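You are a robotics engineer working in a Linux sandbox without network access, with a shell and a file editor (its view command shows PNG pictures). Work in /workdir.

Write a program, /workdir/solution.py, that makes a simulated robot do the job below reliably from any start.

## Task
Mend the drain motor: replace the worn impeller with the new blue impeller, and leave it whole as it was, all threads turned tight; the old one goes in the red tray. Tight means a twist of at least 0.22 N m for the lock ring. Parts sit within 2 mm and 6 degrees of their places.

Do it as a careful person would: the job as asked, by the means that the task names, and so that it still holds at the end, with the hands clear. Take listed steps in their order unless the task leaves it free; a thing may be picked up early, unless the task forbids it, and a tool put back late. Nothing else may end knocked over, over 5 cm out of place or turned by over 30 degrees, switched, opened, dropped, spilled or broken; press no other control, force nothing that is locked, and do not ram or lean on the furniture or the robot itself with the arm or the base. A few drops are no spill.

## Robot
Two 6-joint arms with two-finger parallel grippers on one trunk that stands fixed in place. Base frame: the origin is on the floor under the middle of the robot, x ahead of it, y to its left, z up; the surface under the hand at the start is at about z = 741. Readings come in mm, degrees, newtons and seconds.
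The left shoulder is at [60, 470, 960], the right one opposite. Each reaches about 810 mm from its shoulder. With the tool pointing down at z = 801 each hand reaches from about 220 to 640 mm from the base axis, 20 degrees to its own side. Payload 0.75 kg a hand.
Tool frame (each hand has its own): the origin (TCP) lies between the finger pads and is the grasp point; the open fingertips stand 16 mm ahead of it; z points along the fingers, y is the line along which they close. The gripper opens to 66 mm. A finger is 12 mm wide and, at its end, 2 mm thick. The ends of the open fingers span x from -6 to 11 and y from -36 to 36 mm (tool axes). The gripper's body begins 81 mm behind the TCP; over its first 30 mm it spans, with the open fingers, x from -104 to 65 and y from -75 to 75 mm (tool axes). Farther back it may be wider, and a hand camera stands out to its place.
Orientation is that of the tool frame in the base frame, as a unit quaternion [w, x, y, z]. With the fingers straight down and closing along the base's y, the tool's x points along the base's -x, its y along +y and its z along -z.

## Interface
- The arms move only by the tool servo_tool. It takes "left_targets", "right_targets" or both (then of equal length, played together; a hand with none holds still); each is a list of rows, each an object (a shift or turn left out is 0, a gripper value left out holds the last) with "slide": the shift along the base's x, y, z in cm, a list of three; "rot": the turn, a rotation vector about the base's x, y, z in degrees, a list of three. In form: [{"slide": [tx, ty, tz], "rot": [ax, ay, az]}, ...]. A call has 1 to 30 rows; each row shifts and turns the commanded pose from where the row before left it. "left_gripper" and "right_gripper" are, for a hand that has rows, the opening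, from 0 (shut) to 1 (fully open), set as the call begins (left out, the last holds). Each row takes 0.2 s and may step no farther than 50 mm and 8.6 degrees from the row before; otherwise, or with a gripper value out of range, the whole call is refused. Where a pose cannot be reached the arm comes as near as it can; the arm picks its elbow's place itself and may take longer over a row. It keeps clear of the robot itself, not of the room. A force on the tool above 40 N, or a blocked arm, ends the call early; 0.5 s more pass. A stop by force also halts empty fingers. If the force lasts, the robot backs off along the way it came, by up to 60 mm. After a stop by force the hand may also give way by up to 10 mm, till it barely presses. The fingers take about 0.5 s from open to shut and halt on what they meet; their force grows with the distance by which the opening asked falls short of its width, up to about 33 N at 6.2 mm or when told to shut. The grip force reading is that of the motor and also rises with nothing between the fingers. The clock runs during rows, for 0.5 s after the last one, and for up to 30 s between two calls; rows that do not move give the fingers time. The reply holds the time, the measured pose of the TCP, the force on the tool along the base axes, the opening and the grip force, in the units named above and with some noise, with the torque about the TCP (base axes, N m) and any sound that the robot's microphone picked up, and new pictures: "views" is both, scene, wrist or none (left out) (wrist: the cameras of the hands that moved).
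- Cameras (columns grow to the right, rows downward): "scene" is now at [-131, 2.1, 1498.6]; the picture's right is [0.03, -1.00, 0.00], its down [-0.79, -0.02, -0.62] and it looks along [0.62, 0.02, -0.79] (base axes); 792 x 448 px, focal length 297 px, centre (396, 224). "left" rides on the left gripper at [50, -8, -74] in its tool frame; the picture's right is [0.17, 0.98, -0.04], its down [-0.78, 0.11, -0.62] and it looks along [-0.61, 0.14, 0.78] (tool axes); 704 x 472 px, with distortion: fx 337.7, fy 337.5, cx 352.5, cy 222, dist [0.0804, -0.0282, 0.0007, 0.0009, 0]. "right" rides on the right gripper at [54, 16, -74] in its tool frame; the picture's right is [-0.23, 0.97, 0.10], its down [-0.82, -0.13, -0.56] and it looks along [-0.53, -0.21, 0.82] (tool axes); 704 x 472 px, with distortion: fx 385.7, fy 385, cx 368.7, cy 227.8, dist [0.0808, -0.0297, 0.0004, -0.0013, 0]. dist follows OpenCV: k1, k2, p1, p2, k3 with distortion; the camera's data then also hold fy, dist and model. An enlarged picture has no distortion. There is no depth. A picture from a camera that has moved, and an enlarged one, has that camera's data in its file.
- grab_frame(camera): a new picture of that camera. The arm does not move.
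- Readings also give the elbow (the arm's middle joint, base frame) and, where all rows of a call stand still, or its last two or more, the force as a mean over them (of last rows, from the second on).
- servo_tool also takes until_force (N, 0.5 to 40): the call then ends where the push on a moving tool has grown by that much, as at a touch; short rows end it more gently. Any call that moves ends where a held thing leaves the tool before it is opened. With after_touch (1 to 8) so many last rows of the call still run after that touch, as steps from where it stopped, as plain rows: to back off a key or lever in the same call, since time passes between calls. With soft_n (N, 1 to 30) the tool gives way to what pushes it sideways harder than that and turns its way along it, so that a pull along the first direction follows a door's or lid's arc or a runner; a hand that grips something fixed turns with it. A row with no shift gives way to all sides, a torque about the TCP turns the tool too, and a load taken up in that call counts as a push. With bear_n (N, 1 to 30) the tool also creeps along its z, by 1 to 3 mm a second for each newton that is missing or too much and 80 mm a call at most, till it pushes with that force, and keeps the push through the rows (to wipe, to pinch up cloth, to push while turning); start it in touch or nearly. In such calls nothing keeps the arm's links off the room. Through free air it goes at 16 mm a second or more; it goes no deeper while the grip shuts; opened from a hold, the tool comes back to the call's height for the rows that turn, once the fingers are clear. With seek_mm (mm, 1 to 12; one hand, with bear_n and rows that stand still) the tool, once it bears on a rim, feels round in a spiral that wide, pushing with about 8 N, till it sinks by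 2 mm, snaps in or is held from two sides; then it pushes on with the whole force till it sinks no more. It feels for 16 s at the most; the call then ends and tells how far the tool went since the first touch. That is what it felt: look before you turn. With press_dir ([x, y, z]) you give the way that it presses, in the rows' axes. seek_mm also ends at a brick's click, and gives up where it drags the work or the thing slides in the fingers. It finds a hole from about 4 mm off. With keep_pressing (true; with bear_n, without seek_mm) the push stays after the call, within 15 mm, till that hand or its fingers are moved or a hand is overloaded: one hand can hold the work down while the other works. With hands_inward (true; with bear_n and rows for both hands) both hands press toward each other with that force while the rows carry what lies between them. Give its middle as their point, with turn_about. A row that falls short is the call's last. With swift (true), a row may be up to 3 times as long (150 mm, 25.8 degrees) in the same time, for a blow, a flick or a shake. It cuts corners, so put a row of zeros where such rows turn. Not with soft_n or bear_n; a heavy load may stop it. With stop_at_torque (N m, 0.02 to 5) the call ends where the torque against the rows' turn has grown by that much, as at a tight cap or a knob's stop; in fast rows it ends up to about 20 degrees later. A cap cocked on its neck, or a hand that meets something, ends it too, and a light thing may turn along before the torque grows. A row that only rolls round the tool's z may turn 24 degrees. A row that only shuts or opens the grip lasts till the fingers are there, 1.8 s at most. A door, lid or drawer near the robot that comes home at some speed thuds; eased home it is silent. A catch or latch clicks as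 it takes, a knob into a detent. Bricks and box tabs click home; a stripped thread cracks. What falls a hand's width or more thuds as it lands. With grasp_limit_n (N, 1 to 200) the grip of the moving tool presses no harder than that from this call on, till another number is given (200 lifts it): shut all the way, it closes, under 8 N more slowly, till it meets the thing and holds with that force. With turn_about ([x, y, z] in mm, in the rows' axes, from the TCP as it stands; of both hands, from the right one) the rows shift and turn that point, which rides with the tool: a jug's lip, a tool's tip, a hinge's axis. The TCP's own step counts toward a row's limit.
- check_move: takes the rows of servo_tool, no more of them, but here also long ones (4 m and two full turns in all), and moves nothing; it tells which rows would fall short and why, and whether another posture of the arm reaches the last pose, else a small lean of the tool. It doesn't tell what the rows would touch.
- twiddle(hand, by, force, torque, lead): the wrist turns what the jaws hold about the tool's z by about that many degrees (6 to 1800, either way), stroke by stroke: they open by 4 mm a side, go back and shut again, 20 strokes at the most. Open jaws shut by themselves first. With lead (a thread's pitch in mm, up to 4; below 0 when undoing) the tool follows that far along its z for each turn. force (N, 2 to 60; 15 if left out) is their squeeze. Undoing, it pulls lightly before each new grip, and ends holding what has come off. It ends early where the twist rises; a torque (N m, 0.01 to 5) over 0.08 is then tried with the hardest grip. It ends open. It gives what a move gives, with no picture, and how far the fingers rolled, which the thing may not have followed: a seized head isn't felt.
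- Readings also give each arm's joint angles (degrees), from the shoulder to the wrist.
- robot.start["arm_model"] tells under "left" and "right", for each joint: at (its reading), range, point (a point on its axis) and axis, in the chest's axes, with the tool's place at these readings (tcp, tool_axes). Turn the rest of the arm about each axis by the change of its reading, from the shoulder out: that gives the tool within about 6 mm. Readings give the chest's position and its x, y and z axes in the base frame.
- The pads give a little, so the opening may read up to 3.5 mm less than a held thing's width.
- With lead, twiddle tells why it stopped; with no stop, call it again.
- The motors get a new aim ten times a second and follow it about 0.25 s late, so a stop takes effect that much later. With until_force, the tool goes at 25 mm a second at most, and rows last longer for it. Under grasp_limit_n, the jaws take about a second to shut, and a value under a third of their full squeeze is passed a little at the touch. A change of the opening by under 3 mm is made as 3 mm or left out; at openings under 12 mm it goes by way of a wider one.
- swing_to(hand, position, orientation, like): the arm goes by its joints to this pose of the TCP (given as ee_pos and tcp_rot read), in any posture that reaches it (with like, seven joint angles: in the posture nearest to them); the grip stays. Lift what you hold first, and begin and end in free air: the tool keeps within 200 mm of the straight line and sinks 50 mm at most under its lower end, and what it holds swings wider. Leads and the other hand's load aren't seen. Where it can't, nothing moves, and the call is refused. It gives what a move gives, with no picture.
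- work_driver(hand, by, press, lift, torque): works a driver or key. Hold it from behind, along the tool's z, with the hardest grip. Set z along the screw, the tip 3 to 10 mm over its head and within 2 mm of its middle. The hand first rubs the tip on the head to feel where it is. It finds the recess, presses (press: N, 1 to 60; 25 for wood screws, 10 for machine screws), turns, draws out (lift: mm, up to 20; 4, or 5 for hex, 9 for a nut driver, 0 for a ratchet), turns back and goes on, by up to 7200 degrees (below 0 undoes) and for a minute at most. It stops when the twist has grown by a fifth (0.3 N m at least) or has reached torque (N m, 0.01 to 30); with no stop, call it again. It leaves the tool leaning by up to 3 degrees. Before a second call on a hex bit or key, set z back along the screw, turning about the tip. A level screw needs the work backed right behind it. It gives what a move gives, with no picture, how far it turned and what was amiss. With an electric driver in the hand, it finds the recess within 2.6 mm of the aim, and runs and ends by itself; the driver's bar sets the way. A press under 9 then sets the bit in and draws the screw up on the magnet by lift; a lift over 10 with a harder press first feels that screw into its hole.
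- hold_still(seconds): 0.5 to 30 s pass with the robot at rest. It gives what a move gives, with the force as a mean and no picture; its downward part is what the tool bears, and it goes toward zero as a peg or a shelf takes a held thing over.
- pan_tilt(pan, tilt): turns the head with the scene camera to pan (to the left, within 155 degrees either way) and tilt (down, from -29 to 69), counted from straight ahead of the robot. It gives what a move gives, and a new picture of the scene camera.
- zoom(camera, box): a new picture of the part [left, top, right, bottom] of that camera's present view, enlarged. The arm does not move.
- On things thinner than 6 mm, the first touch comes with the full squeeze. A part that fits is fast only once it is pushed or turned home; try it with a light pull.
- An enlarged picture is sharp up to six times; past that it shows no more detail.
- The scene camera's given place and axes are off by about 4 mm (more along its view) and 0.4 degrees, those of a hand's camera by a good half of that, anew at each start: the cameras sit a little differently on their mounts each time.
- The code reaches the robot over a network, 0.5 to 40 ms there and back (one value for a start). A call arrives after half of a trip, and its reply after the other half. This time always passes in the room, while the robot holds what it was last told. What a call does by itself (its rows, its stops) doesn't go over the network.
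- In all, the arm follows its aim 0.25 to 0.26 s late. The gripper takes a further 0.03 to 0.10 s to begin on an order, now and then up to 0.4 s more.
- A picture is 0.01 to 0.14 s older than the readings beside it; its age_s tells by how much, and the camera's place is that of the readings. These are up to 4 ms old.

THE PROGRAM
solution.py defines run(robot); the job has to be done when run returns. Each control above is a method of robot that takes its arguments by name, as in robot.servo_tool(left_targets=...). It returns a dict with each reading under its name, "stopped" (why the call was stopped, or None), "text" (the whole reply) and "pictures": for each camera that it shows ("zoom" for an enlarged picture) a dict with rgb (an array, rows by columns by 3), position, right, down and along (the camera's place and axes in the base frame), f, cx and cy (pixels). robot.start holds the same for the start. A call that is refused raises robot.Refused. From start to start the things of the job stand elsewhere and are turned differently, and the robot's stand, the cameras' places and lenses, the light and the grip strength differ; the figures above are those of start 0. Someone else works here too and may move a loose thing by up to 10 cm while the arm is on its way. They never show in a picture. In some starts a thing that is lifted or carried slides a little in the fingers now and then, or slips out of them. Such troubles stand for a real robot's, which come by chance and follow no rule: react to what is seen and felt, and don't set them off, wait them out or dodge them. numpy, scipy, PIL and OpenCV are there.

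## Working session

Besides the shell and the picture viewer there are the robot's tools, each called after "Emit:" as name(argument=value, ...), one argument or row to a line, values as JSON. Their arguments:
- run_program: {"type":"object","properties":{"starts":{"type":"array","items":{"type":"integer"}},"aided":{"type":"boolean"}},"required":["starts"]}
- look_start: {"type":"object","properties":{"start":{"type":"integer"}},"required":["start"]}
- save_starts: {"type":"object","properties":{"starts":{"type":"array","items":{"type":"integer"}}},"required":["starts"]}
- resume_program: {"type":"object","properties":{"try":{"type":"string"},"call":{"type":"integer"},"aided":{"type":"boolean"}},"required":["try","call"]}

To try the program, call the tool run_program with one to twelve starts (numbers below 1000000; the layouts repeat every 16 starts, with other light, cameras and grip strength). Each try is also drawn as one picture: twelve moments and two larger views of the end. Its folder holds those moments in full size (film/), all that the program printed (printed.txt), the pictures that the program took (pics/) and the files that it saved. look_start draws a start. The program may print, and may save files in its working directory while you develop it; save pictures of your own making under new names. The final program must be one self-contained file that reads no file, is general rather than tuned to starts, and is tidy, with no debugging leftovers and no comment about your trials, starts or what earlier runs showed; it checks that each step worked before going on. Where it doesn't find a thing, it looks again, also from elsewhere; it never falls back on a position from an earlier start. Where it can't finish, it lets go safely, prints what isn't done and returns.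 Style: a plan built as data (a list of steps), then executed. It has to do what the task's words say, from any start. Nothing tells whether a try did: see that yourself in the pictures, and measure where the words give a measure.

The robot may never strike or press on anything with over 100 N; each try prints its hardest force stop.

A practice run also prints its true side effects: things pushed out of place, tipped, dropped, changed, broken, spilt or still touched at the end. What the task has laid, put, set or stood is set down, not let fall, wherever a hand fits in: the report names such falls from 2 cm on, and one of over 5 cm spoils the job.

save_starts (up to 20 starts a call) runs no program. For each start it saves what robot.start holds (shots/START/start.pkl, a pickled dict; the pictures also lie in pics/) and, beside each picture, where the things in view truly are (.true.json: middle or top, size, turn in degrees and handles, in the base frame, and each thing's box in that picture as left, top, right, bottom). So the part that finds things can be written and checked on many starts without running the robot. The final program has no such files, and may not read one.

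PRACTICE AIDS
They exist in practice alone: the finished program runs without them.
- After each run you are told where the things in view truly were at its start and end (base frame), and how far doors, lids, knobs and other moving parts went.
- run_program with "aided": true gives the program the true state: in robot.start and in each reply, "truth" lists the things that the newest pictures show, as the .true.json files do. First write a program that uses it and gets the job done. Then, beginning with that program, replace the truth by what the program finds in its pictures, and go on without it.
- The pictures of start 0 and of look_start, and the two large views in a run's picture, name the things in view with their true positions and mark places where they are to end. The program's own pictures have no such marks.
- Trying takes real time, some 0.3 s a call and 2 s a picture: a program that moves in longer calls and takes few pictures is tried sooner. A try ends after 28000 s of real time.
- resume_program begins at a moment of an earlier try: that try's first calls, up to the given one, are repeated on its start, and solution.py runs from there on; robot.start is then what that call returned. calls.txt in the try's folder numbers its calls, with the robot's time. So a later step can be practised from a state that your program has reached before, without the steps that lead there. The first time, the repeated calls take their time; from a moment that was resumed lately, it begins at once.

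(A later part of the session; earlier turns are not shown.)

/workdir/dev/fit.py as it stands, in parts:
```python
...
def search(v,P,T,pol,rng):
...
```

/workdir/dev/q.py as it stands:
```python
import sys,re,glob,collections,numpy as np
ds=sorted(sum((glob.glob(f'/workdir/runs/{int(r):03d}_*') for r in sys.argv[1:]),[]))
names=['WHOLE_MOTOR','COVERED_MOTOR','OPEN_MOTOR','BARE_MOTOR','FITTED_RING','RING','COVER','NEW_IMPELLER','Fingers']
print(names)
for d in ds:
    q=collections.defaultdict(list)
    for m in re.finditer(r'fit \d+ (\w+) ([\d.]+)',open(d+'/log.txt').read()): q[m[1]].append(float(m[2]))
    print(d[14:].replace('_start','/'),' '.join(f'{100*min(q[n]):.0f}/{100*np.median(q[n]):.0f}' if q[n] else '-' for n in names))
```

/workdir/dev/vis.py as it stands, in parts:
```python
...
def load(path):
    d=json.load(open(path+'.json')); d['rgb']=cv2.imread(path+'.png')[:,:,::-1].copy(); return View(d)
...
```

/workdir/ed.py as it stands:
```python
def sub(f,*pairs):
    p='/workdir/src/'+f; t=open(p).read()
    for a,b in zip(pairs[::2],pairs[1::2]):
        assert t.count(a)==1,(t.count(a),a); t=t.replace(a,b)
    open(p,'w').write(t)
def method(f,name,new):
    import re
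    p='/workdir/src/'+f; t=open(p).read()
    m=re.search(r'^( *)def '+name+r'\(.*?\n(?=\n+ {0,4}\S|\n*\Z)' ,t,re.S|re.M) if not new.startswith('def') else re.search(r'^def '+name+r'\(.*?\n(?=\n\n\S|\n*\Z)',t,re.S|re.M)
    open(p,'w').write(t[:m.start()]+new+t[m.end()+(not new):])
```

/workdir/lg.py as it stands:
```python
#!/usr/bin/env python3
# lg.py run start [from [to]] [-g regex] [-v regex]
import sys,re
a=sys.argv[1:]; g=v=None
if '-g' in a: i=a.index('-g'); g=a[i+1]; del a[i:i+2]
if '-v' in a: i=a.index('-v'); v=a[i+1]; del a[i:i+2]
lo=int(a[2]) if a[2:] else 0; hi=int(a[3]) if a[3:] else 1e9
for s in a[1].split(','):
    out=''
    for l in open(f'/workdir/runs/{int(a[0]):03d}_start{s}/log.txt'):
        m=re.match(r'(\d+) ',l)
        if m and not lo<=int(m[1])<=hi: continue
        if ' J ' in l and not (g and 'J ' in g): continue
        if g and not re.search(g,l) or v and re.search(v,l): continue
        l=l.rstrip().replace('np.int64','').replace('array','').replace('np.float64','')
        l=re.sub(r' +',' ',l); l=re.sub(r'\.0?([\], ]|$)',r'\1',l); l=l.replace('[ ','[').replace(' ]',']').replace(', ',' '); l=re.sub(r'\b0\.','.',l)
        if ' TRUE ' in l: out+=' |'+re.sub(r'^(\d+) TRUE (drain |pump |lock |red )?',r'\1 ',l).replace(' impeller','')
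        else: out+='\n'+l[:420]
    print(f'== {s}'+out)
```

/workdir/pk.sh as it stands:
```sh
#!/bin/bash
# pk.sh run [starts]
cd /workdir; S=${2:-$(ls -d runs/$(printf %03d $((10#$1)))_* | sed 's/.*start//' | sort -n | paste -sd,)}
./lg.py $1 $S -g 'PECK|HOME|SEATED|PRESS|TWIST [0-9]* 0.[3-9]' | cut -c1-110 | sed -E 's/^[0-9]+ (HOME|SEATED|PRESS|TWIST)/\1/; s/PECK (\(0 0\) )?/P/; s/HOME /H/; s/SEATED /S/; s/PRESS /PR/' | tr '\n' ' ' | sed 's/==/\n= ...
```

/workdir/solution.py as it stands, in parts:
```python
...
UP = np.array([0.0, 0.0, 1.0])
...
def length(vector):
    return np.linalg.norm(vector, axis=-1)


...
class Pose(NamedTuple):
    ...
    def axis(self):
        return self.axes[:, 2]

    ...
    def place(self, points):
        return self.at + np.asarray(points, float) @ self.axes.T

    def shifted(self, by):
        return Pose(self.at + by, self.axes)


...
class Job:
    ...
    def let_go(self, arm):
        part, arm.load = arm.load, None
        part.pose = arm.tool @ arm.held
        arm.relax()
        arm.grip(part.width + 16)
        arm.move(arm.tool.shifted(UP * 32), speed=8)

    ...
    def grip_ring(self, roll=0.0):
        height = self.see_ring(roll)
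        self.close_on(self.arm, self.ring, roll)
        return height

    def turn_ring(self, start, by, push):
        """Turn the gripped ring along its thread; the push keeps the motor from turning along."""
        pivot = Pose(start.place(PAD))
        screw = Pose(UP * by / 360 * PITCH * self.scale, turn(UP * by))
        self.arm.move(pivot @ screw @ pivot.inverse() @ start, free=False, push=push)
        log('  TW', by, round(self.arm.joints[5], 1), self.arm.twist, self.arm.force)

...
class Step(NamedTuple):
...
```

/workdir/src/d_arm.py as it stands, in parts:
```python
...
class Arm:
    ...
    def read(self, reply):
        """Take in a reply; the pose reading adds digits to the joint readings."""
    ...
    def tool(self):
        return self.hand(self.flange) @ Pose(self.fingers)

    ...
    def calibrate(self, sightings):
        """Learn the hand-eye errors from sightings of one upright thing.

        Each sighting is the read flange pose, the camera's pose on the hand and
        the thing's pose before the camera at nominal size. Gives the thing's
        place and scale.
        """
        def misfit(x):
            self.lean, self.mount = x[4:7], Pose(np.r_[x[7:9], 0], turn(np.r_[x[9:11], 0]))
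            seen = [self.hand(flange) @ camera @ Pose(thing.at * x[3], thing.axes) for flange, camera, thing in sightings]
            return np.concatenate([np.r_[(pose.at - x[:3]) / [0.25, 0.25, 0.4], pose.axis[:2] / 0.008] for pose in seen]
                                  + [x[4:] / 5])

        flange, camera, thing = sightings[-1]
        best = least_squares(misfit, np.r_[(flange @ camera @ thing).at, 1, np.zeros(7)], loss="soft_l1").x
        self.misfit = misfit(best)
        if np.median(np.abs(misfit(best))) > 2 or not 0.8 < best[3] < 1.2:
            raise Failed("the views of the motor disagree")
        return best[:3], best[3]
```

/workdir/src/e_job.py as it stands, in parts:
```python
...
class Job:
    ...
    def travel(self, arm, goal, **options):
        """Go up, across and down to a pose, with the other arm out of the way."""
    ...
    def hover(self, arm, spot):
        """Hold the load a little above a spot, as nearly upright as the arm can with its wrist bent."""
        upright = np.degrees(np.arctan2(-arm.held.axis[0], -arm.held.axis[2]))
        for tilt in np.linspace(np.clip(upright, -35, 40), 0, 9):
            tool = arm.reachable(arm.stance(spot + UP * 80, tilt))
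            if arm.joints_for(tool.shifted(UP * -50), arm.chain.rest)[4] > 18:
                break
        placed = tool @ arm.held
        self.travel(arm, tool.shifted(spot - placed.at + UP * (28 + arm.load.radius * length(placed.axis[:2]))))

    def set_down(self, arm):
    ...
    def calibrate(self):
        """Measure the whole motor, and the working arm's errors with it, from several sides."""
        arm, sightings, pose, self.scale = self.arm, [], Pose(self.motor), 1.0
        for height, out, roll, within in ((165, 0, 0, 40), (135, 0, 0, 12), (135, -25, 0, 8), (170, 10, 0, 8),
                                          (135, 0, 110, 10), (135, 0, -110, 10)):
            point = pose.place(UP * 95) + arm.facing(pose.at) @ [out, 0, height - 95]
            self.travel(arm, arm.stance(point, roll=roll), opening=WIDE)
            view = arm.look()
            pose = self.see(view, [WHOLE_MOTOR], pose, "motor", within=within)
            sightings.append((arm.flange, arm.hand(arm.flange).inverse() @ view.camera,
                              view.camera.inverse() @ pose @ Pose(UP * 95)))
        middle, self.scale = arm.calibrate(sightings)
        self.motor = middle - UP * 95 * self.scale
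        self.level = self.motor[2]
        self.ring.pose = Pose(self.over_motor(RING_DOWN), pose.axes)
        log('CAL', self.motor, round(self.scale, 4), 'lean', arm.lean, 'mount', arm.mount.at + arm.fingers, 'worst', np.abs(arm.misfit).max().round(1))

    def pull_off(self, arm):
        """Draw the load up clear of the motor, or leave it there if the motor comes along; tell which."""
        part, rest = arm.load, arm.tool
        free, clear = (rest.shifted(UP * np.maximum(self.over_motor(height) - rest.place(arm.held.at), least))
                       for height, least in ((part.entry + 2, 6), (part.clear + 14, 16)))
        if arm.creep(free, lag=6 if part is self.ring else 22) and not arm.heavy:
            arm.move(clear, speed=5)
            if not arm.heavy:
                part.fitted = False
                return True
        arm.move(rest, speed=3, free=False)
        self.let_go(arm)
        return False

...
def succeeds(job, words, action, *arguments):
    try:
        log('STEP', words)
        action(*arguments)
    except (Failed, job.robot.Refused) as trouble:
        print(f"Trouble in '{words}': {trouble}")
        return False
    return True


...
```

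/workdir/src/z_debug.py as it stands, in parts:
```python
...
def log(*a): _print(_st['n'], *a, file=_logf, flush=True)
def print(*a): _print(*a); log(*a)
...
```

Emit:
run_program(
  starts=[45,46,47,48,49,50,51,52,53,54,55,58],
  aided=true,
)

```text
start 45: the program ran to its end; ended at 1065 s after 631 calls; force stops 0; side effects: none; picture: runs/042_start45/film.png
truly, at the start (base frame, mm): drain motor middle [410.0, 37.0, 798.0], turned -118.0 degrees; blue impeller middle [474.0, -167.0, 779.0], turned 167.0 degrees; pump cover middle [410.0, 37.0, 846.0], turned -118.0 degrees; lock ring middle [410.0, 37.0, 832.0], turned -118.0 degrees; scrap top [323.0, -224.0, 766.0], turned 91.0 degrees; red tray middle [323.0, -224.0, 773.0], turned 91.0 degrees; drain motor parts board middle [400.0, -14.0, 762.0], turned -99.0 degrees
truly, at the end (base frame, mm): drain motor middle [404.0, 40.0, 798.0], turned -118.0 degrees; blue impeller middle [404.0, 39.0, 830.0], turned -154.0 degrees; pump cover middle [404.0, 40.0, 846.0], turned -120.0 degrees; lock ring middle [404.0, 40.0, 832.0], turned -34.0 degrees; worn impeller middle [319.0, -224.0, 783.0], turned -132.0 degrees; scrap top [323.0, -224.0, 766.0], turned 91.0 degrees; red tray middle [323.0, -224.0, 773.0], turned 91.0 degrees
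The drain motor is mended.

start 46: the program ran to its end; ended at 898 s after 546 calls; force stops 0; side effects: none; picture: runs/042_start46/film.png
truly, at the start (base frame, mm): drain motor middle [421.0, 207.0, 798.0], turned -105.0 degrees; blue impeller middle [477.0, 131.0, 780.0], turned 140.0 degrees; pump cover middle [421.0, 207.0, 844.0], turned -105.0 degrees; lock ring middle [421.0, 207.0, 830.0], turned -105.0 degrees; worn impeller middle [421.0, 207.0, 829.0], turned -105.0 degrees; scrap top [381.0, 76.0, 768.0], turned 93.0 degrees; red tray middle [381.0, 76.0, 775.0], turned 93.0 degrees; drain motor leaflet middle [613.0, 356.0, 887.0], turned -71.0 degrees; drain motor parts board middle [360.0, 242.0, 764.0], turned -75.0 degrees
truly, at the end (base frame, mm): drain motor middle [422.0, 207.0, 798.0], turned -106.0 degrees; blue impeller middle [422.0, 206.0, 829.0], turned 141.0 degrees; pump cover middle [422.0, 206.0, 844.0], turned -103.0 degrees; lock ring middle [422.0, 207.0, 830.0], turned -106.0 degrees; worn impeller middle [383.0, 76.0, 784.0], turned -120.0 degrees; scrap top [382.0, 76.0, 768.0], turned 93.0 degrees; drain motor parts board middle [360.0, 241.0, 764.0], turned -75.0 degrees; drain motor leaflet middle [613.0, 356.0, 887.0], turned -71.0 degrees; red tray middle [382.0, 76.0, 775.0], turned 93.0 degrees
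The drain motor is mended.

start 47: the program ran to its end; ended at 1058 s after 610 calls; force stops 0; side effects: none; picture: runs/042_start47/film.png
truly, at the start (base frame, mm): drain motor middle [453.0, 111.0, 785.0], turned -118.0 degrees; blue impeller middle [617.0, 104.0, 767.0], turned 61.0 degrees; pump cover middle [453.0, 111.0, 833.0], turned -118.0 degrees; lock ring middle [453.0, 111.0, 819.0], turned -118.0 degrees; scrap top [477.0, -61.0, 754.0], turned 8.0 degrees; red tray middle [477.0, -61.0, 761.0], turned 8.0 degrees; drain motor parts board middle [475.0, 135.0, 749.0], turned -81.0 degrees
truly, at the end (base frame, mm): drain motor middle [453.0, 111.0, 785.0], turned -119.0 degrees; blue impeller middle [453.0, 111.0, 818.0], turned 52.0 degrees; pump cover middle [453.0, 110.0, 833.0], turned -121.0 degrees; lock ring middle [453.0, 111.0, 819.0], turned -98.0 degrees; worn impeller middle [473.0, -54.0, 771.0], turned -127.0 degrees; scrap top [477.0, -61.0, 754.0], turned 8.0 degrees; drain motor parts board middle [475.0, 134.0, 749.0], turned -81.0 degrees
The drain motor is mended.

start 48: the program ran to its end; ended at 996 s after 602 calls; force stops 0; side effects: none; picture: runs/042_start48/film.png
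truly, at the start (base frame, mm): drain motor middle [390.0, 101.0, 786.0], turned -80.0 degrees; blue impeller middle [516.0, -56.0, 768.0], turned -17.0 degrees; pump cover middle [390.0, 101.0, 833.0], turned -80.0 degrees; lock ring middle [390.0, 101.0, 819.0], turned -80.0 degrees; worn impeller middle [390.0, 101.0, 818.0], turned -80.0 degrees; scrap top [388.0, -94.0, 755.0], turned -19.0 degrees; drain motor parts board middle [381.0, 61.0, 751.0], turned -93.0 degrees; red tray middle [388.0, -94.0, 762.0], turned -19.0 degrees; drain motor leaflet middle [705.0, 67.0, 873.0], turned -92.0 degrees
truly, at the end (base frame, mm): drain motor middle [385.0, 105.0, 786.0], turned -83.0 degrees; blue impeller middle [386.0, 105.0, 818.0], turned 16.0 degrees; pump cover middle [385.0, 105.0, 833.0], turned -85.0 degrees; lock ring middle [385.0, 105.0, 819.0], turned -131.0 degrees; worn impeller middle [384.0, -81.0, 772.0], turned -92.0 degrees; scrap top [388.0, -93.0, 755.0], turned -19.0 degrees; red tray middle [388.0, -93.0, 762.0], turned -19.0 degrees
The drain motor is mended.

start 49: the program ran to its end; ended at 1151 s after 683 calls; force stops 0; side effects: none; picture: runs/042_start49/film.png
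truly, at the start (base frame, mm): drain motor middle [389.0, 30.0, 798.0], turned -96.0 degrees; blue impeller middle [538.0, -71.0, 780.0], turned -11.0 degrees; pump cover middle [389.0, 30.0, 845.0], turned -96.0 degrees; lock ring middle [389.0, 30.0, 831.0], turned -96.0 degrees; scrap top [378.0, -160.0, 768.0], turned -104.0 degrees; red tray middle [378.0, -160.0, 775.0], turned -104.0 degrees; drain motor parts board middle [440.0, 49.0, 763.0], turned -106.0 degrees
truly, at the end (base frame, mm): drain motor middle [384.0, 32.0, 798.0], turned -97.0 degrees; blue impeller middle [385.0, 32.0, 829.0], turned 16.0 degrees; pump cover middle [385.0, 32.0, 845.0], turned -100.0 degrees; lock ring middle [384.0, 32.0, 831.0], turned -84.0 degrees; worn impeller middle [385.0, -154.0, 784.0], turned -107.0 degrees; scrap top [378.0, -159.0, 768.0], turned -104.0 degrees; red tray middle [378.0, -159.0, 775.0], turned -104.0 degrees
Trouble in 'lay the worn impeller in the red tray': the worn impeller does not come off
The drain motor is mended.

start 50: the program ran to its end; ended at 955 s after 577 calls; force stops 0; side effects: none; picture: runs/042_start50/film.png
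truly, at the start (base frame, mm): drain motor middle [365.0, 91.0, 785.0], turned -53.0 degrees; blue impeller middle [516.0, 51.0, 767.0], turned 129.0 degrees; pump cover middle [365.0, 91.0, 832.0], turned -53.0 degrees; lock ring middle [365.0, 91.0, 818.0], turned -53.0 degrees; worn impeller middle [365.0, 91.0, 817.0], turned -53.0 degrees; scrap top [405.0, -123.0, 754.0], turned 115.0 degrees; red tray middle [405.0, -123.0, 761.0], turned 115.0 degrees; drain motor parts board middle [389.0, 92.0, 750.0], turned -83.0 degrees; drain motor leaflet middle [708.0, 47.0, 873.0], turned -84.0 degrees
truly, at the end (base frame, mm): drain motor middle [364.0, 90.0, 785.0], turned -53.0 degrees; blue impeller middle [364.0, 89.0, 817.0], turned 118.0 degrees; pump cover middle [364.0, 90.0, 832.0], turned -52.0 degrees; lock ring middle [364.0, 90.0, 818.0], turned -107.0 degrees; worn impeller middle [413.0, -121.0, 771.0], turned -71.0 degrees; scrap top [405.0, -124.0, 754.0], turned 115.0 degrees; red tray middle [405.0, -124.0, 761.0], turned 115.0 degrees; drain motor parts board middle [389.0, 92.0, 750.0], turned -83.0 degrees
The drain motor is mended.

start 51: the program ran to its end; ended at 1029 s after 622 calls; force stops 0; side effects: none; picture: runs/042_start51/film.png
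truly, at the start (base frame, mm): drain motor middle [429.0, 96.0, 786.0], turned -88.0 degrees; blue impeller middle [542.0, -87.0, 764.0], turned -101.0 degrees; pump cover middle [429.0, 96.0, 834.0], turned -88.0 degrees; lock ring middle [429.0, 96.0, 820.0], turned -88.0 degrees; scrap top [346.0, -164.0, 756.0], turned 89.0 degrees; red tray middle [346.0, -164.0, 763.0], turned 89.0 degrees; drain motor parts board middle [387.0, 29.0, 751.0], turned -91.0 degrees; drain motor leaflet middle [692.0, 108.0, 874.0], turned -87.0 degrees
truly, at the end (base frame, mm): drain motor middle [423.0, 100.0, 786.0], turned -89.0 degrees; blue impeller middle [423.0, 99.0, 818.0], turned -61.0 degrees; pump cover middle [423.0, 99.0, 834.0], turned -91.0 degrees; lock ring middle [423.0, 100.0, 820.0], turned 94.0 degrees; worn impeller middle [332.0, -154.0, 772.0], turned -110.0 degrees; scrap top [346.0, -164.0, 756.0], turned 89.0 degrees; red tray middle [346.0, -164.0, 763.0], turned 89.0 degrees
The drain motor is mended.

start 52: the program ran to its end; ended at 944 s after 569 calls; force stops 0; side effects: none; picture: runs/042_start52/film.png
truly, at the start (base frame, mm): drain motor middle [397.0, 197.0, 799.0], turned -76.0 degrees; blue impeller middle [576.0, -1.0, 781.0], turned 150.0 degrees; pump cover middle [397.0, 197.0, 845.0], turned -76.0 degrees; lock ring middle [397.0, 197.0, 831.0], turned -76.0 degrees; worn impeller middle [397.0, 197.0, 830.0], turned -76.0 degrees; scrap top [433.0, -13.0, 769.0], turned -174.0 degrees; red tray middle [433.0, -13.0, 776.0], turned -174.0 degrees; drain motor parts board middle [444.0, 189.0, 765.0], turned -86.0 degrees
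truly, at the end (base frame, mm): drain motor middle [397.0, 197.0, 799.0], turned -79.0 degrees; blue impeller middle [397.0, 197.0, 830.0], turned 150.0 degrees; pump cover middle [397.0, 197.0, 845.0], turned -85.0 degrees; lock ring middle [397.0, 197.0, 831.0], turned -100.0 degrees; worn impeller middle [439.0, -9.0, 785.0], turned -88.0 degrees; scrap top [433.0, -13.0, 769.0], turned -174.0 degrees; drain motor parts board middle [444.0, 189.0, 765.0], turned -86.0 degrees
The drain motor is mended.

start 53: the program ran to its end; ended at 1095 s after 641 calls; force stops 0; side effects: none; picture: runs/042_start53/film.png
truly, at the start (base frame, mm): drain motor middle [437.0, 121.0, 782.0], turned -148.0 degrees; blue impeller middle [566.0, -77.0, 763.0], turned -19.0 degrees; pump cover middle [437.0, 121.0, 831.0], turned -148.0 degrees; lock ring middle [437.0, 121.0, 816.0], turned -148.0 degrees; worn impeller middle [437.0, 121.0, 815.0], turned -148.0 degrees; scrap top [401.0, -61.0, 750.0], turned 164.0 degrees; red tray middle [401.0, -61.0, 757.0], turned 164.0 degrees; drain motor parts board middle [472.0, 149.0, 746.0], turned -95.0 degrees
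truly, at the end (base frame, mm): drain motor middle [434.0, 124.0, 782.0], turned -147.0 degrees; blue impeller middle [434.0, 124.0, 815.0], turned 20.0 degrees; pump cover middle [434.0, 124.0, 831.0], turned -147.0 degrees; lock ring middle [434.0, 124.0, 816.0], turned -121.0 degrees; worn impeller middle [398.0, -48.0, 767.0], turned -162.0 degrees; scrap top [401.0, -60.0, 750.0], turned 164.0 degrees; drain motor parts board middle [472.0, 150.0, 746.0], turned -95.0 degrees
truly, parts that move: brown carton left bottom flap turns from 90 (shut) to 0 (open) degrees: 0 at the start, 0 to 0 on the way, 0 at the end
The drain motor is mended.

start 54: the program ran to its end; ended at 1029 s after 595 calls; force stops 0; side effects: none; picture: runs/042_start54/film.png
truly, at the start (base frame, mm): drain motor middle [419.0, 71.0, 788.0], turned -95.0 degrees; blue impeller middle [504.0, -54.0, 770.0], turned 156.0 degrees; pump cover middle [419.0, 71.0, 835.0], turned -95.0 degrees; lock ring middle [419.0, 71.0, 821.0], turned -95.0 degrees; worn impeller middle [419.0, 71.0, 820.0], turned -95.0 degrees; scrap top [411.0, -136.0, 757.0], turned 121.0 degrees; drain motor parts board middle [359.0, 65.0, 753.0], turned -84.0 degrees; red tray middle [411.0, -136.0, 764.0], turned 121.0 degrees
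truly, at the end (base frame, mm): drain motor middle [415.0, 72.0, 788.0], turned -94.0 degrees; blue impeller middle [415.0, 72.0, 820.0], turned -168.0 degrees; pump cover middle [415.0, 72.0, 835.0], turned -95.0 degrees; lock ring middle [415.0, 72.0, 821.0], turned 50.0 degrees; worn impeller middle [411.0, -134.0, 774.0], turned -109.0 degrees; scrap top [411.0, -135.0, 757.0], turned 121.0 degrees; red tray middle [411.0, -135.0, 764.0], turned 121.0 degrees
The drain motor is mended.

start 55: the program ran to its end; ended at 974 s after 587 calls; force stops 0; side effects: none; picture: runs/042_start55/film.png
truly, at the start (base frame, mm): drain motor middle [408.0, 80.0, 788.0], turned -73.0 degrees; blue impeller middle [558.0, 50.0, 766.0], turned -22.0 degrees; pump cover middle [408.0, 80.0, 835.0], turned -73.0 degrees; lock ring middle [408.0, 80.0, 821.0], turned -73.0 degrees; scrap top [366.0, -63.0, 758.0], turned -10.0 degrees; red tray middle [366.0, -63.0, 765.0], turned -10.0 degrees; drain motor parts board middle [412.0, 116.0, 753.0], turned -99.0 degrees; drain motor leaflet middle [724.0, 63.0, 876.0], turned -106.0 degrees
truly, at the end (base frame, mm): drain motor middle [405.0, 83.0, 788.0], turned -75.0 degrees; blue impeller middle [405.0, 83.0, 820.0], turned -32.0 degrees; pump cover middle [405.0, 83.0, 835.0], turned -64.0 degrees; lock ring middle [405.0, 83.0, 821.0], turned 118.0 degrees; worn impeller middle [366.0, -66.0, 774.0], turned -89.0 degrees; scrap top [365.0, -63.0, 758.0], turned -10.0 degrees; drain motor parts board middle [412.0, 117.0, 753.0], turned -99.0 degrees
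The drain motor is mended.

start 58: the program ran to its end; ended at 1162 s after 714 calls; force stops 0; side effects: none; picture: runs/042_start58/film.png
truly, at the start (base frame, mm): drain motor middle [446.0, 67.0, 785.0], turned -96.0 degrees; blue impeller middle [554.0, -214.0, 766.0], turned 103.0 degrees; pump cover middle [446.0, 67.0, 832.0], turned -96.0 degrees; lock ring middle [446.0, 67.0, 818.0], turned -96.0 degrees; scrap top [385.0, -178.0, 753.0], turned 63.0 degrees; drain motor parts board middle [485.0, -6.0, 749.0], turned -103.0 degrees; red tray middle [385.0, -178.0, 760.0], turned 63.0 degrees
truly, at the end (base frame, mm): drain motor middle [444.0, 66.0, 785.0], turned -95.0 degrees; blue impeller middle [445.0, 66.0, 817.0], turned 110.0 degrees; pump cover middle [445.0, 66.0, 832.0], turned -92.0 degrees; lock ring middle [444.0, 66.0, 818.0], turned 2.0 degrees; worn impeller middle [390.0, -177.0, 770.0], turned -111.0 degrees; scrap top [385.0, -177.0, 753.0], turned 63.0 degrees; red tray middle [385.0, -177.0, 760.0], turned 63.0 degrees
The drain motor is mended.
```

```bash
cd /workdir; n=$(grep 'STEP push' runs/042_start51/log.txt | cut -d' ' -f1); ./lg.py 42 51 $((n-16)) $((n)) -v 'Fingers' | cut -c1-170;  ./lg.py 42 51 -g 'TRAY|CAL'; n=$(grep Trouble runs/042_start49/log.txt | cut -d' ' -f1); ./lg.py 42 49 $((n-16)) $((n+65)) -g 'pull_off|TRUE|Trouble' | cut -c1-220
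```

```text
== 51 |191 motor [425 97 786] -89 0 |191 worn [433 93 846] -88 1
191 move pull_off l [434 90.6 864.1] at [434.6 90.4 861.9] F -3 w 11.6 |192 worn [429 97 848] -88 1
192 move pull_off l [430.4 94.3 867.3] at [429.9 94.7 864] F -2 w 11.6
193 held [2.2 .6 33.4] [-.6 .2 0] |194 worn [429 97 881] -88 1
194 move rise l [429.9 94.7 896.4] at [430.2 94.1 896.8] F -4 w 11.6 |195 worn [429 97 880] -88 1 |196 worn [339 -152 882] -114 33
196 move travel l [338.5 -146.9 896.4] at [337.8 -145.5 897] F -1 w 11.6 |197 worn [338 -151 804] -113 32
197 move travel l [338.5 -146.9 821.1] at [337.5 -144.5 819.2] F 2 w 11.6
198 held [2.2 .6 33.4] [-.6 .2 0] |199 worn [338 -150 785] -113 32
199 move set_down l [337.5 -144.5 803.2] at [337.6 -143.2 799.8] F 2 w 11.6 |200 worn [338 -150 780] -113 32
200 move set_down l [337.6 -143.2 796.8] at [337.3 -143.4 795.5] F 2 w 11.6 |201 worn [338 -151 781] -113 32
201 move set_down l [337.6 -143.2 793.8] at [337.5 -144.1 795.9] F 1 w 11.6 |202 worn [338 -150 779] -113 30
202 move set_down l [337.6 -142.8 790.8] at [337.7 -143.8 793.6] F 5 w 11.6 |203 worn [338 -151 779] -113 29
203 move set_down l [337.5 -142.5 787.8] at [338 -144.8 793.7] F 3 w 11.6 |204 worn [339 -151 779] -113 29 |205 worn [332 -154 772] -110 0
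206 move let_go l [338.2 -144.4 825.6] at [338.1 -145 825.8] F -4 w 27.6
207 STEP push the blue impeller onto the shaft
== 51
22 CAL [428.1 95.6 749.9] .9769 lean [1.5 .5 .7] mount [-1.3 0 -.4] worst .7
29 TRAY [345.9 -161.7 749.9] [-7.2 .3 -.1]
== 49 |148 worn [387 31 830] -97 1 |149 motor [387 30 798] -96 0 |149 worn [387 30 831] -97 1
149 move pull_off r [386.1 29.1 852.1] at [385.4 28.5 851] F -3 w 11 |150 worn [386 30 832] -97 1
150 move pull_off r [386.1 29.1 855.1] at [384.9 28.2 851.4] F -3 w 11 |151 motor [386 30 798] -95 0 |151 worn [386 30 835] -97 1
151 move pull_off r [386.9 29.8 858.1] at [384.6 28.1 854.8] F -4 w 11
152 move pull_off r [386.8 29.9 861.1] at [384.7 28.2 854.4] F 2 w 11 |153 worn [386 30 837] -97 1
153 move pull_off r [387.8 30.5 864.1] at [384.8 27.9 856.2] F -3 w 11 |154 worn [387 30 841] -97 1
154 move pull_off r [388.5 31.3 867.1] at [385.2 28.6 860.3] F 0 w 11 |155 worn [386 30 843] -97 1
155 move pull_off r [388.1 31.1 870.1] at [384.9 28.1 862.2] F -5 w 11
156 move pull_off r [388.5 31.5 873.1] at [385.1 28.3 862] F 1 w 11
157 move pull_off r [389.1 32 876.1] at [385 28.1 862.6] F -5 w 11 |158 worn [387 30 843] -98 1
158 move pull_off r [389.9 32.7 879.1] at [385.2 28.4 862.6] F -5 w 11 |159 worn [387 30 845] -97 1
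159 move pull_off r [390.5 33.2 882.1] at [385 28.7 864.5] F -8 w 11 |160 worn [387 30 837] -97 2
160 move pull_off r [386.1 29.1 849.1] at [385.4 28.9 856.5] F 8 w 11
163 Trouble in 'lay the worn impeller in the red tray': the worn impeller does not come off |186 worn [387 30 836] -97 2 |187 worn [386 30 835] -97 2 |188 worn [386 30 834] -97 2
193 move pull_off r [384.6 28.7 854.9] at [384.7 28.6 851.9] F -3 w 11 |194 motor [386 29 798] -95 0 |194 worn [385 29 834] -95 3
194 move pull_off r [384.6 28.7 857.9] at [383.6 28.1 852.5] F -7 w 11
195 move pull_off r [385.3 29.2 860.9] at [383.8 27.9 851.9] F -1 w 11 |196 worn [385 30 836] -95 2
196 move pull_off r [385.9 29.7 863.9] at [384 27.9 854.1] F -3 w 11 |197 worn [385 29 840] -95 2
197 move pull_off r [386.3 30.2 866.9] at [383.9 27.5 857.9] F -5 w 11
198 move pull_off r [386.8 31.1 869.9] at [384.1 27.9 857.8] F 1 w 11 |199 worn [385 30 845] -95 2
199 move pull_off r [387.2 31.6 872.9] at [384.1 27.9 863.4] F -3 w 11 |200 motor [385 29 798] -95 0 |200 worn [389 32 852] -96 2
200 move pull_off r [387.6 31.6 875.9] at [388.2 30 870.3] F -4 w 11 |201 worn [385 25 849] -96 2
201 move pull_off r [384.6 28.7 878.6] at [383.7 23.6 867.3] F -1 w 11 |203 worn [384 26 886] -96 2 |204 worn [385 27 884] -96 2 |205 worn [384 -159 892] -107 3 |206 worn [382 -157 818] -107 3 |208 worn [383 -156 804] -1
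```

```bash
cd /workdir && cat > dev/pull.py <<'EOF'
import sys,re,glob,numpy as np
ds=sorted(sum((glob.glob(f'/workdir/runs/{int(r):03d}_*') for r in sys.argv[1:]),[]),key=lambda d:int(d.split('start')[1])%16)
o=[]
for d in ds:
    t=open(d+'/log.txt').read(); z0=float(re.search(r'TRUE drain motor \[\S+ \S+ ([\d.]+)',t)[1])
    s=t[t.index('STEP lay'):t.index('STEP push')]
    M=np.array([[float(m[1])-z0,float(m[2])] for m in re.finditer(r'TRUE drain motor \[\S+ \S+ ([\d.]+)\] \S+ (\S+)',s)]+[[0,0]]).max(0)
    P=np.array([[float(m[2])-float(m[3]),float(m[4])] for m in re.finditer(r'pull_off (\w) \[.*? ([\d.]+) *\] at \[.*? ([\d.]+) *\] F (\S+)',s)])
    n=int(d.split("start")[1]); side=re.search(r"pull_off (\w)",s)[1]
    o.append(f'{n}({n%16}){side} z{M[0]:.0f} t{M[1]:.0f} lag{P[:,0].max():.0f} F{P[:,1].min():.0f}'+'!'*s.count('Trouble'))
print(' | '.join(o))
EOF
python3 dev/pull.py 36 37 38 39 40 41 42
```

```text
16(0)l z0 t0 lag8 F-8 | 32(0)l z0 t0 lag6 F-7 | 48(0)l z0 t0 lag15 F-9 | 1(1)r z0 t0 lag12 F-6 | 33(1)r z0 t0 lag10 F-5 | 49(1)r z0 t0 lag18 F-8! | 18(2)r z1 t1 lag18 F-6 | 34(2)r z1 t2 lag17 F-7 | 50(2)r z0 t0 lag12 F-5 | 19(3)l z1 t1 lag11 F-8 | 35(3)l z1 t1 lag12 F-9 | 51(3)l z2 t2 lag12 F-10 | 4(4)l z2 t3 lag8 F-8 | 36(4)l z0 t0 lag8 F-9 | 52(4)l z0 t0 lag5 F-9 | 21(5)l z0 t0 lag7 F-10 | 37(5)l z0 t0 lag7 F-7 | 53(5)l z0 t0 lag15 F-10 | 38(6)r z0 t0 lag8 F-5 | 54(6)r z0 t0 lag9 F-6 | 7(7)l z2 t3 lag12 F-9 | 39(7)l z0 t0 lag11 F-9 | 55(7)l z1 t1 lag14 F-9 | 40(8)l z0 t0 lag8 F-9 | 41(9)l z1 t3 lag6 F-9 | 42(10)r z0 t0 lag12 F-7 | 42(10)r z0 t0 lag13 F-6 | 58(10)r z0 t0 lag13 F-4 | 11(11)l z0 t0 lag7 F-11 | 43(11)l z0 t0 lag4 F-8 | 12(12)r z0 t0 lag11 F-7 | 28(12)r z0 t0 lag7 F-7 | 44(12)l z0 t0 lag10 F-8 | 13(13)r z0 t0 lag10 F-4 | 29(13)r z0 t0 lag9 F-8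 | 45(13)r z0 t0 lag9 F-7 | 14(14)l z0 t0 lag8 F-8 | 46(14)l z0 t0 lag8 F-8 | 15(15)l z1 t2 lag13 F-9 | 47(15)l z1 t1 lag11 F-9
```

```bash
cd /workdir && cat > /tmp/e6.py <<'EOF'
from ed import *
sub('d_arm.py',"        self.misfit = misfit(best)\n","")
sub('e_job.py',
", 'worst', np.abs(arm.misfit).max().round(1))",")",
"lag=6 if part is self.ring else 22","lag=6 if part is self.ring else 28",
"""        self.travel(arm, tool.shifted(spot - placed.at + UP * (28 + arm.load.radius * length(placed.axis[:2]))))
""","""        above = spot + UP * (40 + arm.load.radius * length(placed.axis[:2]))
        self.travel(arm, tool.shifted(above - placed.place(UP * 12)))
""",
"except (Failed, job.robot.Refused) as trouble:","except (Failed, job.robot.Refused, ValueError, cv2.error) as trouble:")
EOF
PYTHONPATH=. python3 /tmp/e6.py && cat > mk.sh <<'EOF'
#!/bin/bash
# mk.sh [final]
cd /workdir
if [ "$1" = final ]; then cat src/[a-y]_*.py | grep -v "^ *log(" > solution.py; else cat src/[a-z]_*.py > solution.py; fi
python3 -m py_compile solution.py
EOF
./mk.sh; python3 dev/q.py 41 42; ./pk.sh 42 | cut -c1-330
```

```text
['WHOLE_MOTOR', 'COVERED_MOTOR', 'OPEN_MOTOR', 'BARE_MOTOR', 'FITTED_RING', 'RING', 'COVER', 'NEW_IMPELLER', 'Fingers']
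041/42 69/75 63/82 15/59 17/38 25/48 - 60/68 59/68 74/82
041/44 63/75 64/80 53/58 60/60 31/55 - 20/69 54/67 68/73
042/45 48/69 53/76 54/61 52/63 30/38 - 46/62 52/67 70/84
042/46 67/72 80/84 62/66 64/64 29/45 - 69/78 56/62 74/86
042/47 70/72 71/79 50/59 56/56 32/45 - 60/69 53/72 68/75
042/48 66/76 71/82 57/61 58/61 33/52 - 63/72 49/67 67/78
042/49 59/73 26/79 51/59 28/64 27/48 - 54/68 59/67 76/81
042/50 60/66 63/73 45/57 56/56 31/40 - 45/64 50/60 66/74
042/51 55/75 66/84 50/63 49/49 31/48 - 15/75 51/61 57/77
042/52 66/76 67/79 63/63 60/60 33/55 - 61/70 46/64 76/87
042/53 59/66 67/76 46/49 50/50 31/44 - 52/62 57/63 62/70
042/54 64/67 68/76 47/55 49/52 31/46 - 55/66 58/65 66/76
042/55 67/73 58/76 58/58 52/52 24/50 - 57/72 43/59 71/82
042/58 63/70 58/81 50/60 58/58 29/46 - 45/61 46/59 63/82

== 45 244 P[2.4 -.2 .1] 256 P[1.8 -.2 -.8] 273 P(-.9 0) [.6 .1 -4.8] H[1.4 -.1 8.4] PR[.6 -.1 1] 18.1 329 P[-1.2 0 -4] H[.2 .2 1.2] S[.9 -.1 1.2] .3 365 P[.3 .2 -4.4] H[.5 .2 2.5] TWIST 46 .38 .13 
== 46 241 P[1.3 .4 -3.8] H[.8 .7 1.9] PR[-.2 -.5 -.2] 25.9 300 P[.4 .5 -5.4] H[.9 .6 .6] S[.8 -.4 .3] .1 335 P[.2 .1 -5.4] H[.2 .3 -.2] TWIST 62 .39 .1 
== 47 226 P[.7 .5 -4.1] H[.8 .5 -0] PR[1 .7 -.1] 18.4 284 P[.8 .3 -6] H[1.2 .4 .4] S[.2 -.5 -.2] .1 327 P[-.3 -.2 -6.4] H[.2 -.2 .7] TWIST 118 .41 .1 
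== 48 244 P[.6 .1 -2.8] 257 P[1.1 .4 -4] H[1.4 .1 -.5] PR[-.3 .1 -0] 22.1 311 P[.8 .3 -5.8] H[1.3 .4 .2] S[.8 -0 .1] .1 363 P[.2 -.6 -1.1] 373 P[-2 -.6 -5.8] H[-1.1 -.3 -.2] TWIST 126 .41 .12 
== 49 278 P[.9 .4 -1.6] 289 P[2.5 .7 .2] 305 P(-.9 0) [-.1 0 -6.7] H[.5 .1 .3] PR[.3 .3 .6] 20.7 359 P[-.2 .5 -4.1] H[1.1 .4 .8] S[.6 -.4 .1] .1 397 P[-1.1 .1 -4.6] H[-.6 .9 2.2] TWIST 126 .4 .08499999999999999 
== 50 250 P[.9 .4 -5.7] H[.8 .6 -.7] PR[1.3 .4 -.1] 23.4 303 P[.2 -.2 -4.3] H[1.7 .2 .3] S[.7 -.3 .2] .1 339 P[0 .2 -5.6] H[.2 .2 .2] TWIST 134 .45 .11 
== 51 270 P[.9 .6 -4.9] H[1.1 .7 -.3] PR[.6 0 -.3] 21.7 334 P[-.5 -.4 -4.4] H[1.7 .2 .4] S[.8 -.5 .1] .1 376 P[-.8 .4 -4.5] H[-.5 .4 .9] TWIST 242 .45 .11 
== 52 250 P[.6 .3 -4.1] H[.5 .5 -.1] PR[1.3 .2 -0] 24.9 302 P[.7 .6 -5] H[.9 .7 .7] S[1.1 -.5 .7] .5 341 P[2 .7 -.1] 350 P[.1 .1 -6.6] H[.6 .2 -.4] TWIST 76 .4 .06 
== 53 256 P[.5 .2 -5.3] H[.8 .3 -.1] PR[.4 .2 -.2] 22.4 309 P[.9 -.3 -5.6] H[1.1 -.2 .5] S[.2 -.4 1] .3 347 P[-.5 1.2 -5.4] H[-.3 .7 .8] TWIST 104 .48 .08 
== 54 245 P[.5 0 -2.8] 256 P[.5 .3 -3.5] H[.2 .1 -.2] PR[-0 1 -.4] 20 313 P[.5 .1 -5.8] H[1 .2 .3] S[1 -.7 -.4] .3 348 P[-1.9 .1 -5.7] H[-1.2 .4 1.1] TWIST 286 .4 .11 
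== 55 231 P[-0 .1 -6.2] H[.7 .8 -.2] PR[1 .4 -.2] 21.5 283 P[-.4 .4 -4.7] H[1.3 .7 .4] S[.8 .1 -.1] .1 327 P[.9 .3 -2] 344 P[-.5 .1 -6.2] H[-.3 .2 .5] TWIST 246 .47 .12 
== 58 323 P[.9 -.1 -3.6] H[1.2 -0 5.9] PR[1.9 0 -.9] 17.5 385 P[.8 -.1 -3.1] H[.8 -.1 3.4] S[.5 -.4 -.3] .1 420 P[-.7 -.1 -5.4] H[-.6 -.2 1.3] TWIST 44 .49 .1 
```

```bash
cd /workdir && ./mk.sh && cat >> solution.py <<'EOF'

def _probe(job, way):
    job.grip_ring(); start = job.arm.tool; o = []
    for k in range(1, 16 if way > 0 else 9):
        job.turn_ring(start, way * k, 12); job.robot.grab_frame(camera=job.arm.side)
        o.append(f"{job.arm.twist:.2f}@{_st['truth']['lock ring'][1]-_st['truth']['drain motor'][1]:.0f}")
        if job.arm.twist > 0.42: break
    print('PROBE', way, *o); job.let_go(job.arm)
_plan = plan
def plan(job):
    p = _plan(job)
    return p[:3] + [Step('probe', _probe, (job, 1))] + p[3:-1] + [Step('probe', _probe, (job, -1)), Step('probe', _probe, (job, 1))]
EOF
```

```text
(no output)
```

Emit:
run_program(
  starts=[56],
  aided=true,
)

```text
start 56: the program ran to its end; ended at 1108 s after 687 calls; force stops 0; side effects: none; picture: runs/043_start56/film.png
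truly, at the start (base frame, mm): drain motor middle [398.0, 170.0, 787.0], turned -47.0 degrees; blue impeller middle [538.0, -63.0, 765.0], turned -11.0 degrees; pump cover middle [398.0, 170.0, 832.0], turned -47.0 degrees; lock ring middle [398.0, 170.0, 819.0], turned -47.0 degrees; worn impeller middle [398.0, 170.0, 817.0], turned -47.0 degrees; scrap top [362.0, -70.0, 757.0], turned -178.0 degrees; red tray middle [362.0, -70.0, 764.0], turned -178.0 degrees; drain motor parts board middle [400.0, 90.0, 753.0], turned -96.0 degrees
truly, at the end (base frame, mm): drain motor middle [396.0, 170.0, 787.0], turned -47.0 degrees; blue impeller middle [396.0, 169.0, 817.0], turned 5.0 degrees; pump cover middle [396.0, 170.0, 832.0], turned -55.0 degrees; lock ring middle [396.0, 170.0, 819.0], turned 129.0 degrees; worn impeller middle [359.0, -64.0, 773.0], turned -67.0 degrees; scrap top [361.0, -70.0, 757.0], turned -178.0 degrees; drain motor parts board middle [400.0, 90.0, 753.0], turned -96.0 degrees; red tray middle [361.0, -70.0, 764.0], turned -178.0 degrees
PROBE 1 -0.40@0 -0.36@1 -0.38@2 -0.29@4 -0.27@5 -0.22@6 -0.25@7 -0.26@7 -0.25@9 -0.25@9 -0.27@10 -0.21@12 -0.21@13 -0.17@14 -0.18@15
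PROBE -1 0.55@162
PROBE 1 -0.58@161 -0.57@162 -0.44@163 -0.35@164 -0.28@166 -0.31@166 -0.20@168 -0.17@168 -0.16@170 -0.18@171 -0.10@172 -0.15@173 -0.10@174 -0.19@175 -0.17@176
The drain motor is mended.
```

```bash
cd /workdir && ./mk.sh final && wc solution.py && awk 'length>120{print FILENAME": "FNR": "length}' solution.py; grep -n "log(\|truth\|open(" solution.py; python3 -m pyflakes solution.py 2>&1 | head -3; python3 - <<'EOF'
import ast,re,collections
t=open('/workdir/solution.py').read()
c=collections.Counter(re.findall(r'[A-Za-z_]\w+',t))
names=set()
for n in ast.walk(ast.parse(t)):
    if isinstance(n,(ast.FunctionDef,ast.ClassDef)): names.add(n.name)
    if isinstance(n,ast.Name): names.add(n.id)
    if isinstance(n,ast.arg): names.add(n.arg)
    if isinstance(n,ast.Attribute) and isinstance(n.ctx,ast.Store): names.add(n.attr)
print([n for n in names if c[n]<2])
EOF
sed -n '/def find_motor/,/def regroup/p' solution.py
```

```text
 1232  6712 57874 solution.py
solution.py: 419: 121
solution.py: 565: 122
solution.py: 635: 122
solution.py: 753: 122
377:        redness = np.log(red / np.maximum(green, blue))
388:        colours = np.log(self.colours(0))
python3.13: No module named pyflakes
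['x', '_', 'ValueError', 'r', 'a', 'sorted', 'y', '__matmul__', 'b', 'k', 'Exception', 'staticmethod']
    def find_motor(self):
        self.survey()
        for self.motor in self.motor_places():
            free_side = self.motor + 40 * unit(self.motor - self.tray)
            self.arm = min(self.arms, key=lambda arm: length(free_side - arm.shoulder))
            with suppress(Failed):
                return self.calibrate()
        raise Failed("the motor is nowhere to be seen")

    def draw_in(self):
        """Bring the motor nearer if the hand cannot stand upright over it."""
        beyond = length((self.motor - self.arm.shoulder)[:2]) - 550
        if beyond > 10:
            self.motor_home = self.motor if self.motor_home is None else self.motor_home
            self.slide_motor(self.motor - self.arm.facing(self.motor)[:, 0] * beyond)
            self.calibrate()

    def map_bench(self):
        """Correct the scene camera so that it sees the motor where the working arm does."""
        self.survey()
        agreement, seen = locate(self.map.view, WHOLE_MOTOR, Pose(self.motor, self.ring.pose.axes), self.scale,
                                 within=25, height=0.5, tilt=0.1)
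        if agreement > SEEN:
            self.scene_error, self.first_view = self.scene_error + seen.at - self.motor, None
            self.survey()

    def set_aside(self, part):
        self.put_aside(self.take_off(self.arm, part) if part.fitted else self.pick(part))

    def discard(self, part):
        arm = self.take_off(self.arm_for([self.motor, self.tray], lean=28), part) if part.fitted else self.pick(part)
        around = turn(np.outer(np.arange(0, 360, 10), UP))[:, 0] * 30
        for _ in range(3):
            floor = self.tray + arm.offset + UP * 4
            self.hover(arm, floor)
            if self.see_held(arm).share(is_red, floor + around) > 0.8:
                self.set_down(arm)
                if arm.look().share(is_red, part.pose.at + around / 3) > 0.5:
                    raise Failed(f"the {part.name} is not seen in the tray")
                return
            self.survey()
        raise Failed("the red tray is not under the hand")

    def fit(self, part, sits):
        """Put a part in its place on the motor; sits tells whether it is there."""
        arm = self.arm
        if arm.load is not part:
            self.fetch(part)
        self.engage(part)
        arm.creep(self.carry_pose(self.over_motor(part.seat - 3)), lag=8)
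        self.let_go(arm)
        if not sits():
            raise Failed(f"the {part.name} does not sit in its place")
        part.fitted = True

    def tighten(self):
        """Run the ring down stroke by stroke; where it binds too high, take it off and start it anew."""
        twist = 0.0
        for _ in range(8):
            if not self.ring.fitted:
                self.fit(self.ring, self.ring_sits)
            height = self.grip_ring(STROKE / 2)
            twist = self.run_down(push=5 if height > 4.5 else 12 + 30 * twist)
            self.let_go(self.arm)
            if twist >= TIGHT:
                if any(self.see_ring(roll) < 2.5 for roll in (0, 90, -90)):
                    return
                self.unscrew()
        raise Failed("the lock ring does not run down tight")

    def clear_up(self):
        if self.motor_home is not None:
            self.slide_motor(self.motor_home)
        for arm in self.arms:
            self.stand_aside(arm)

    def regroup(self):
```

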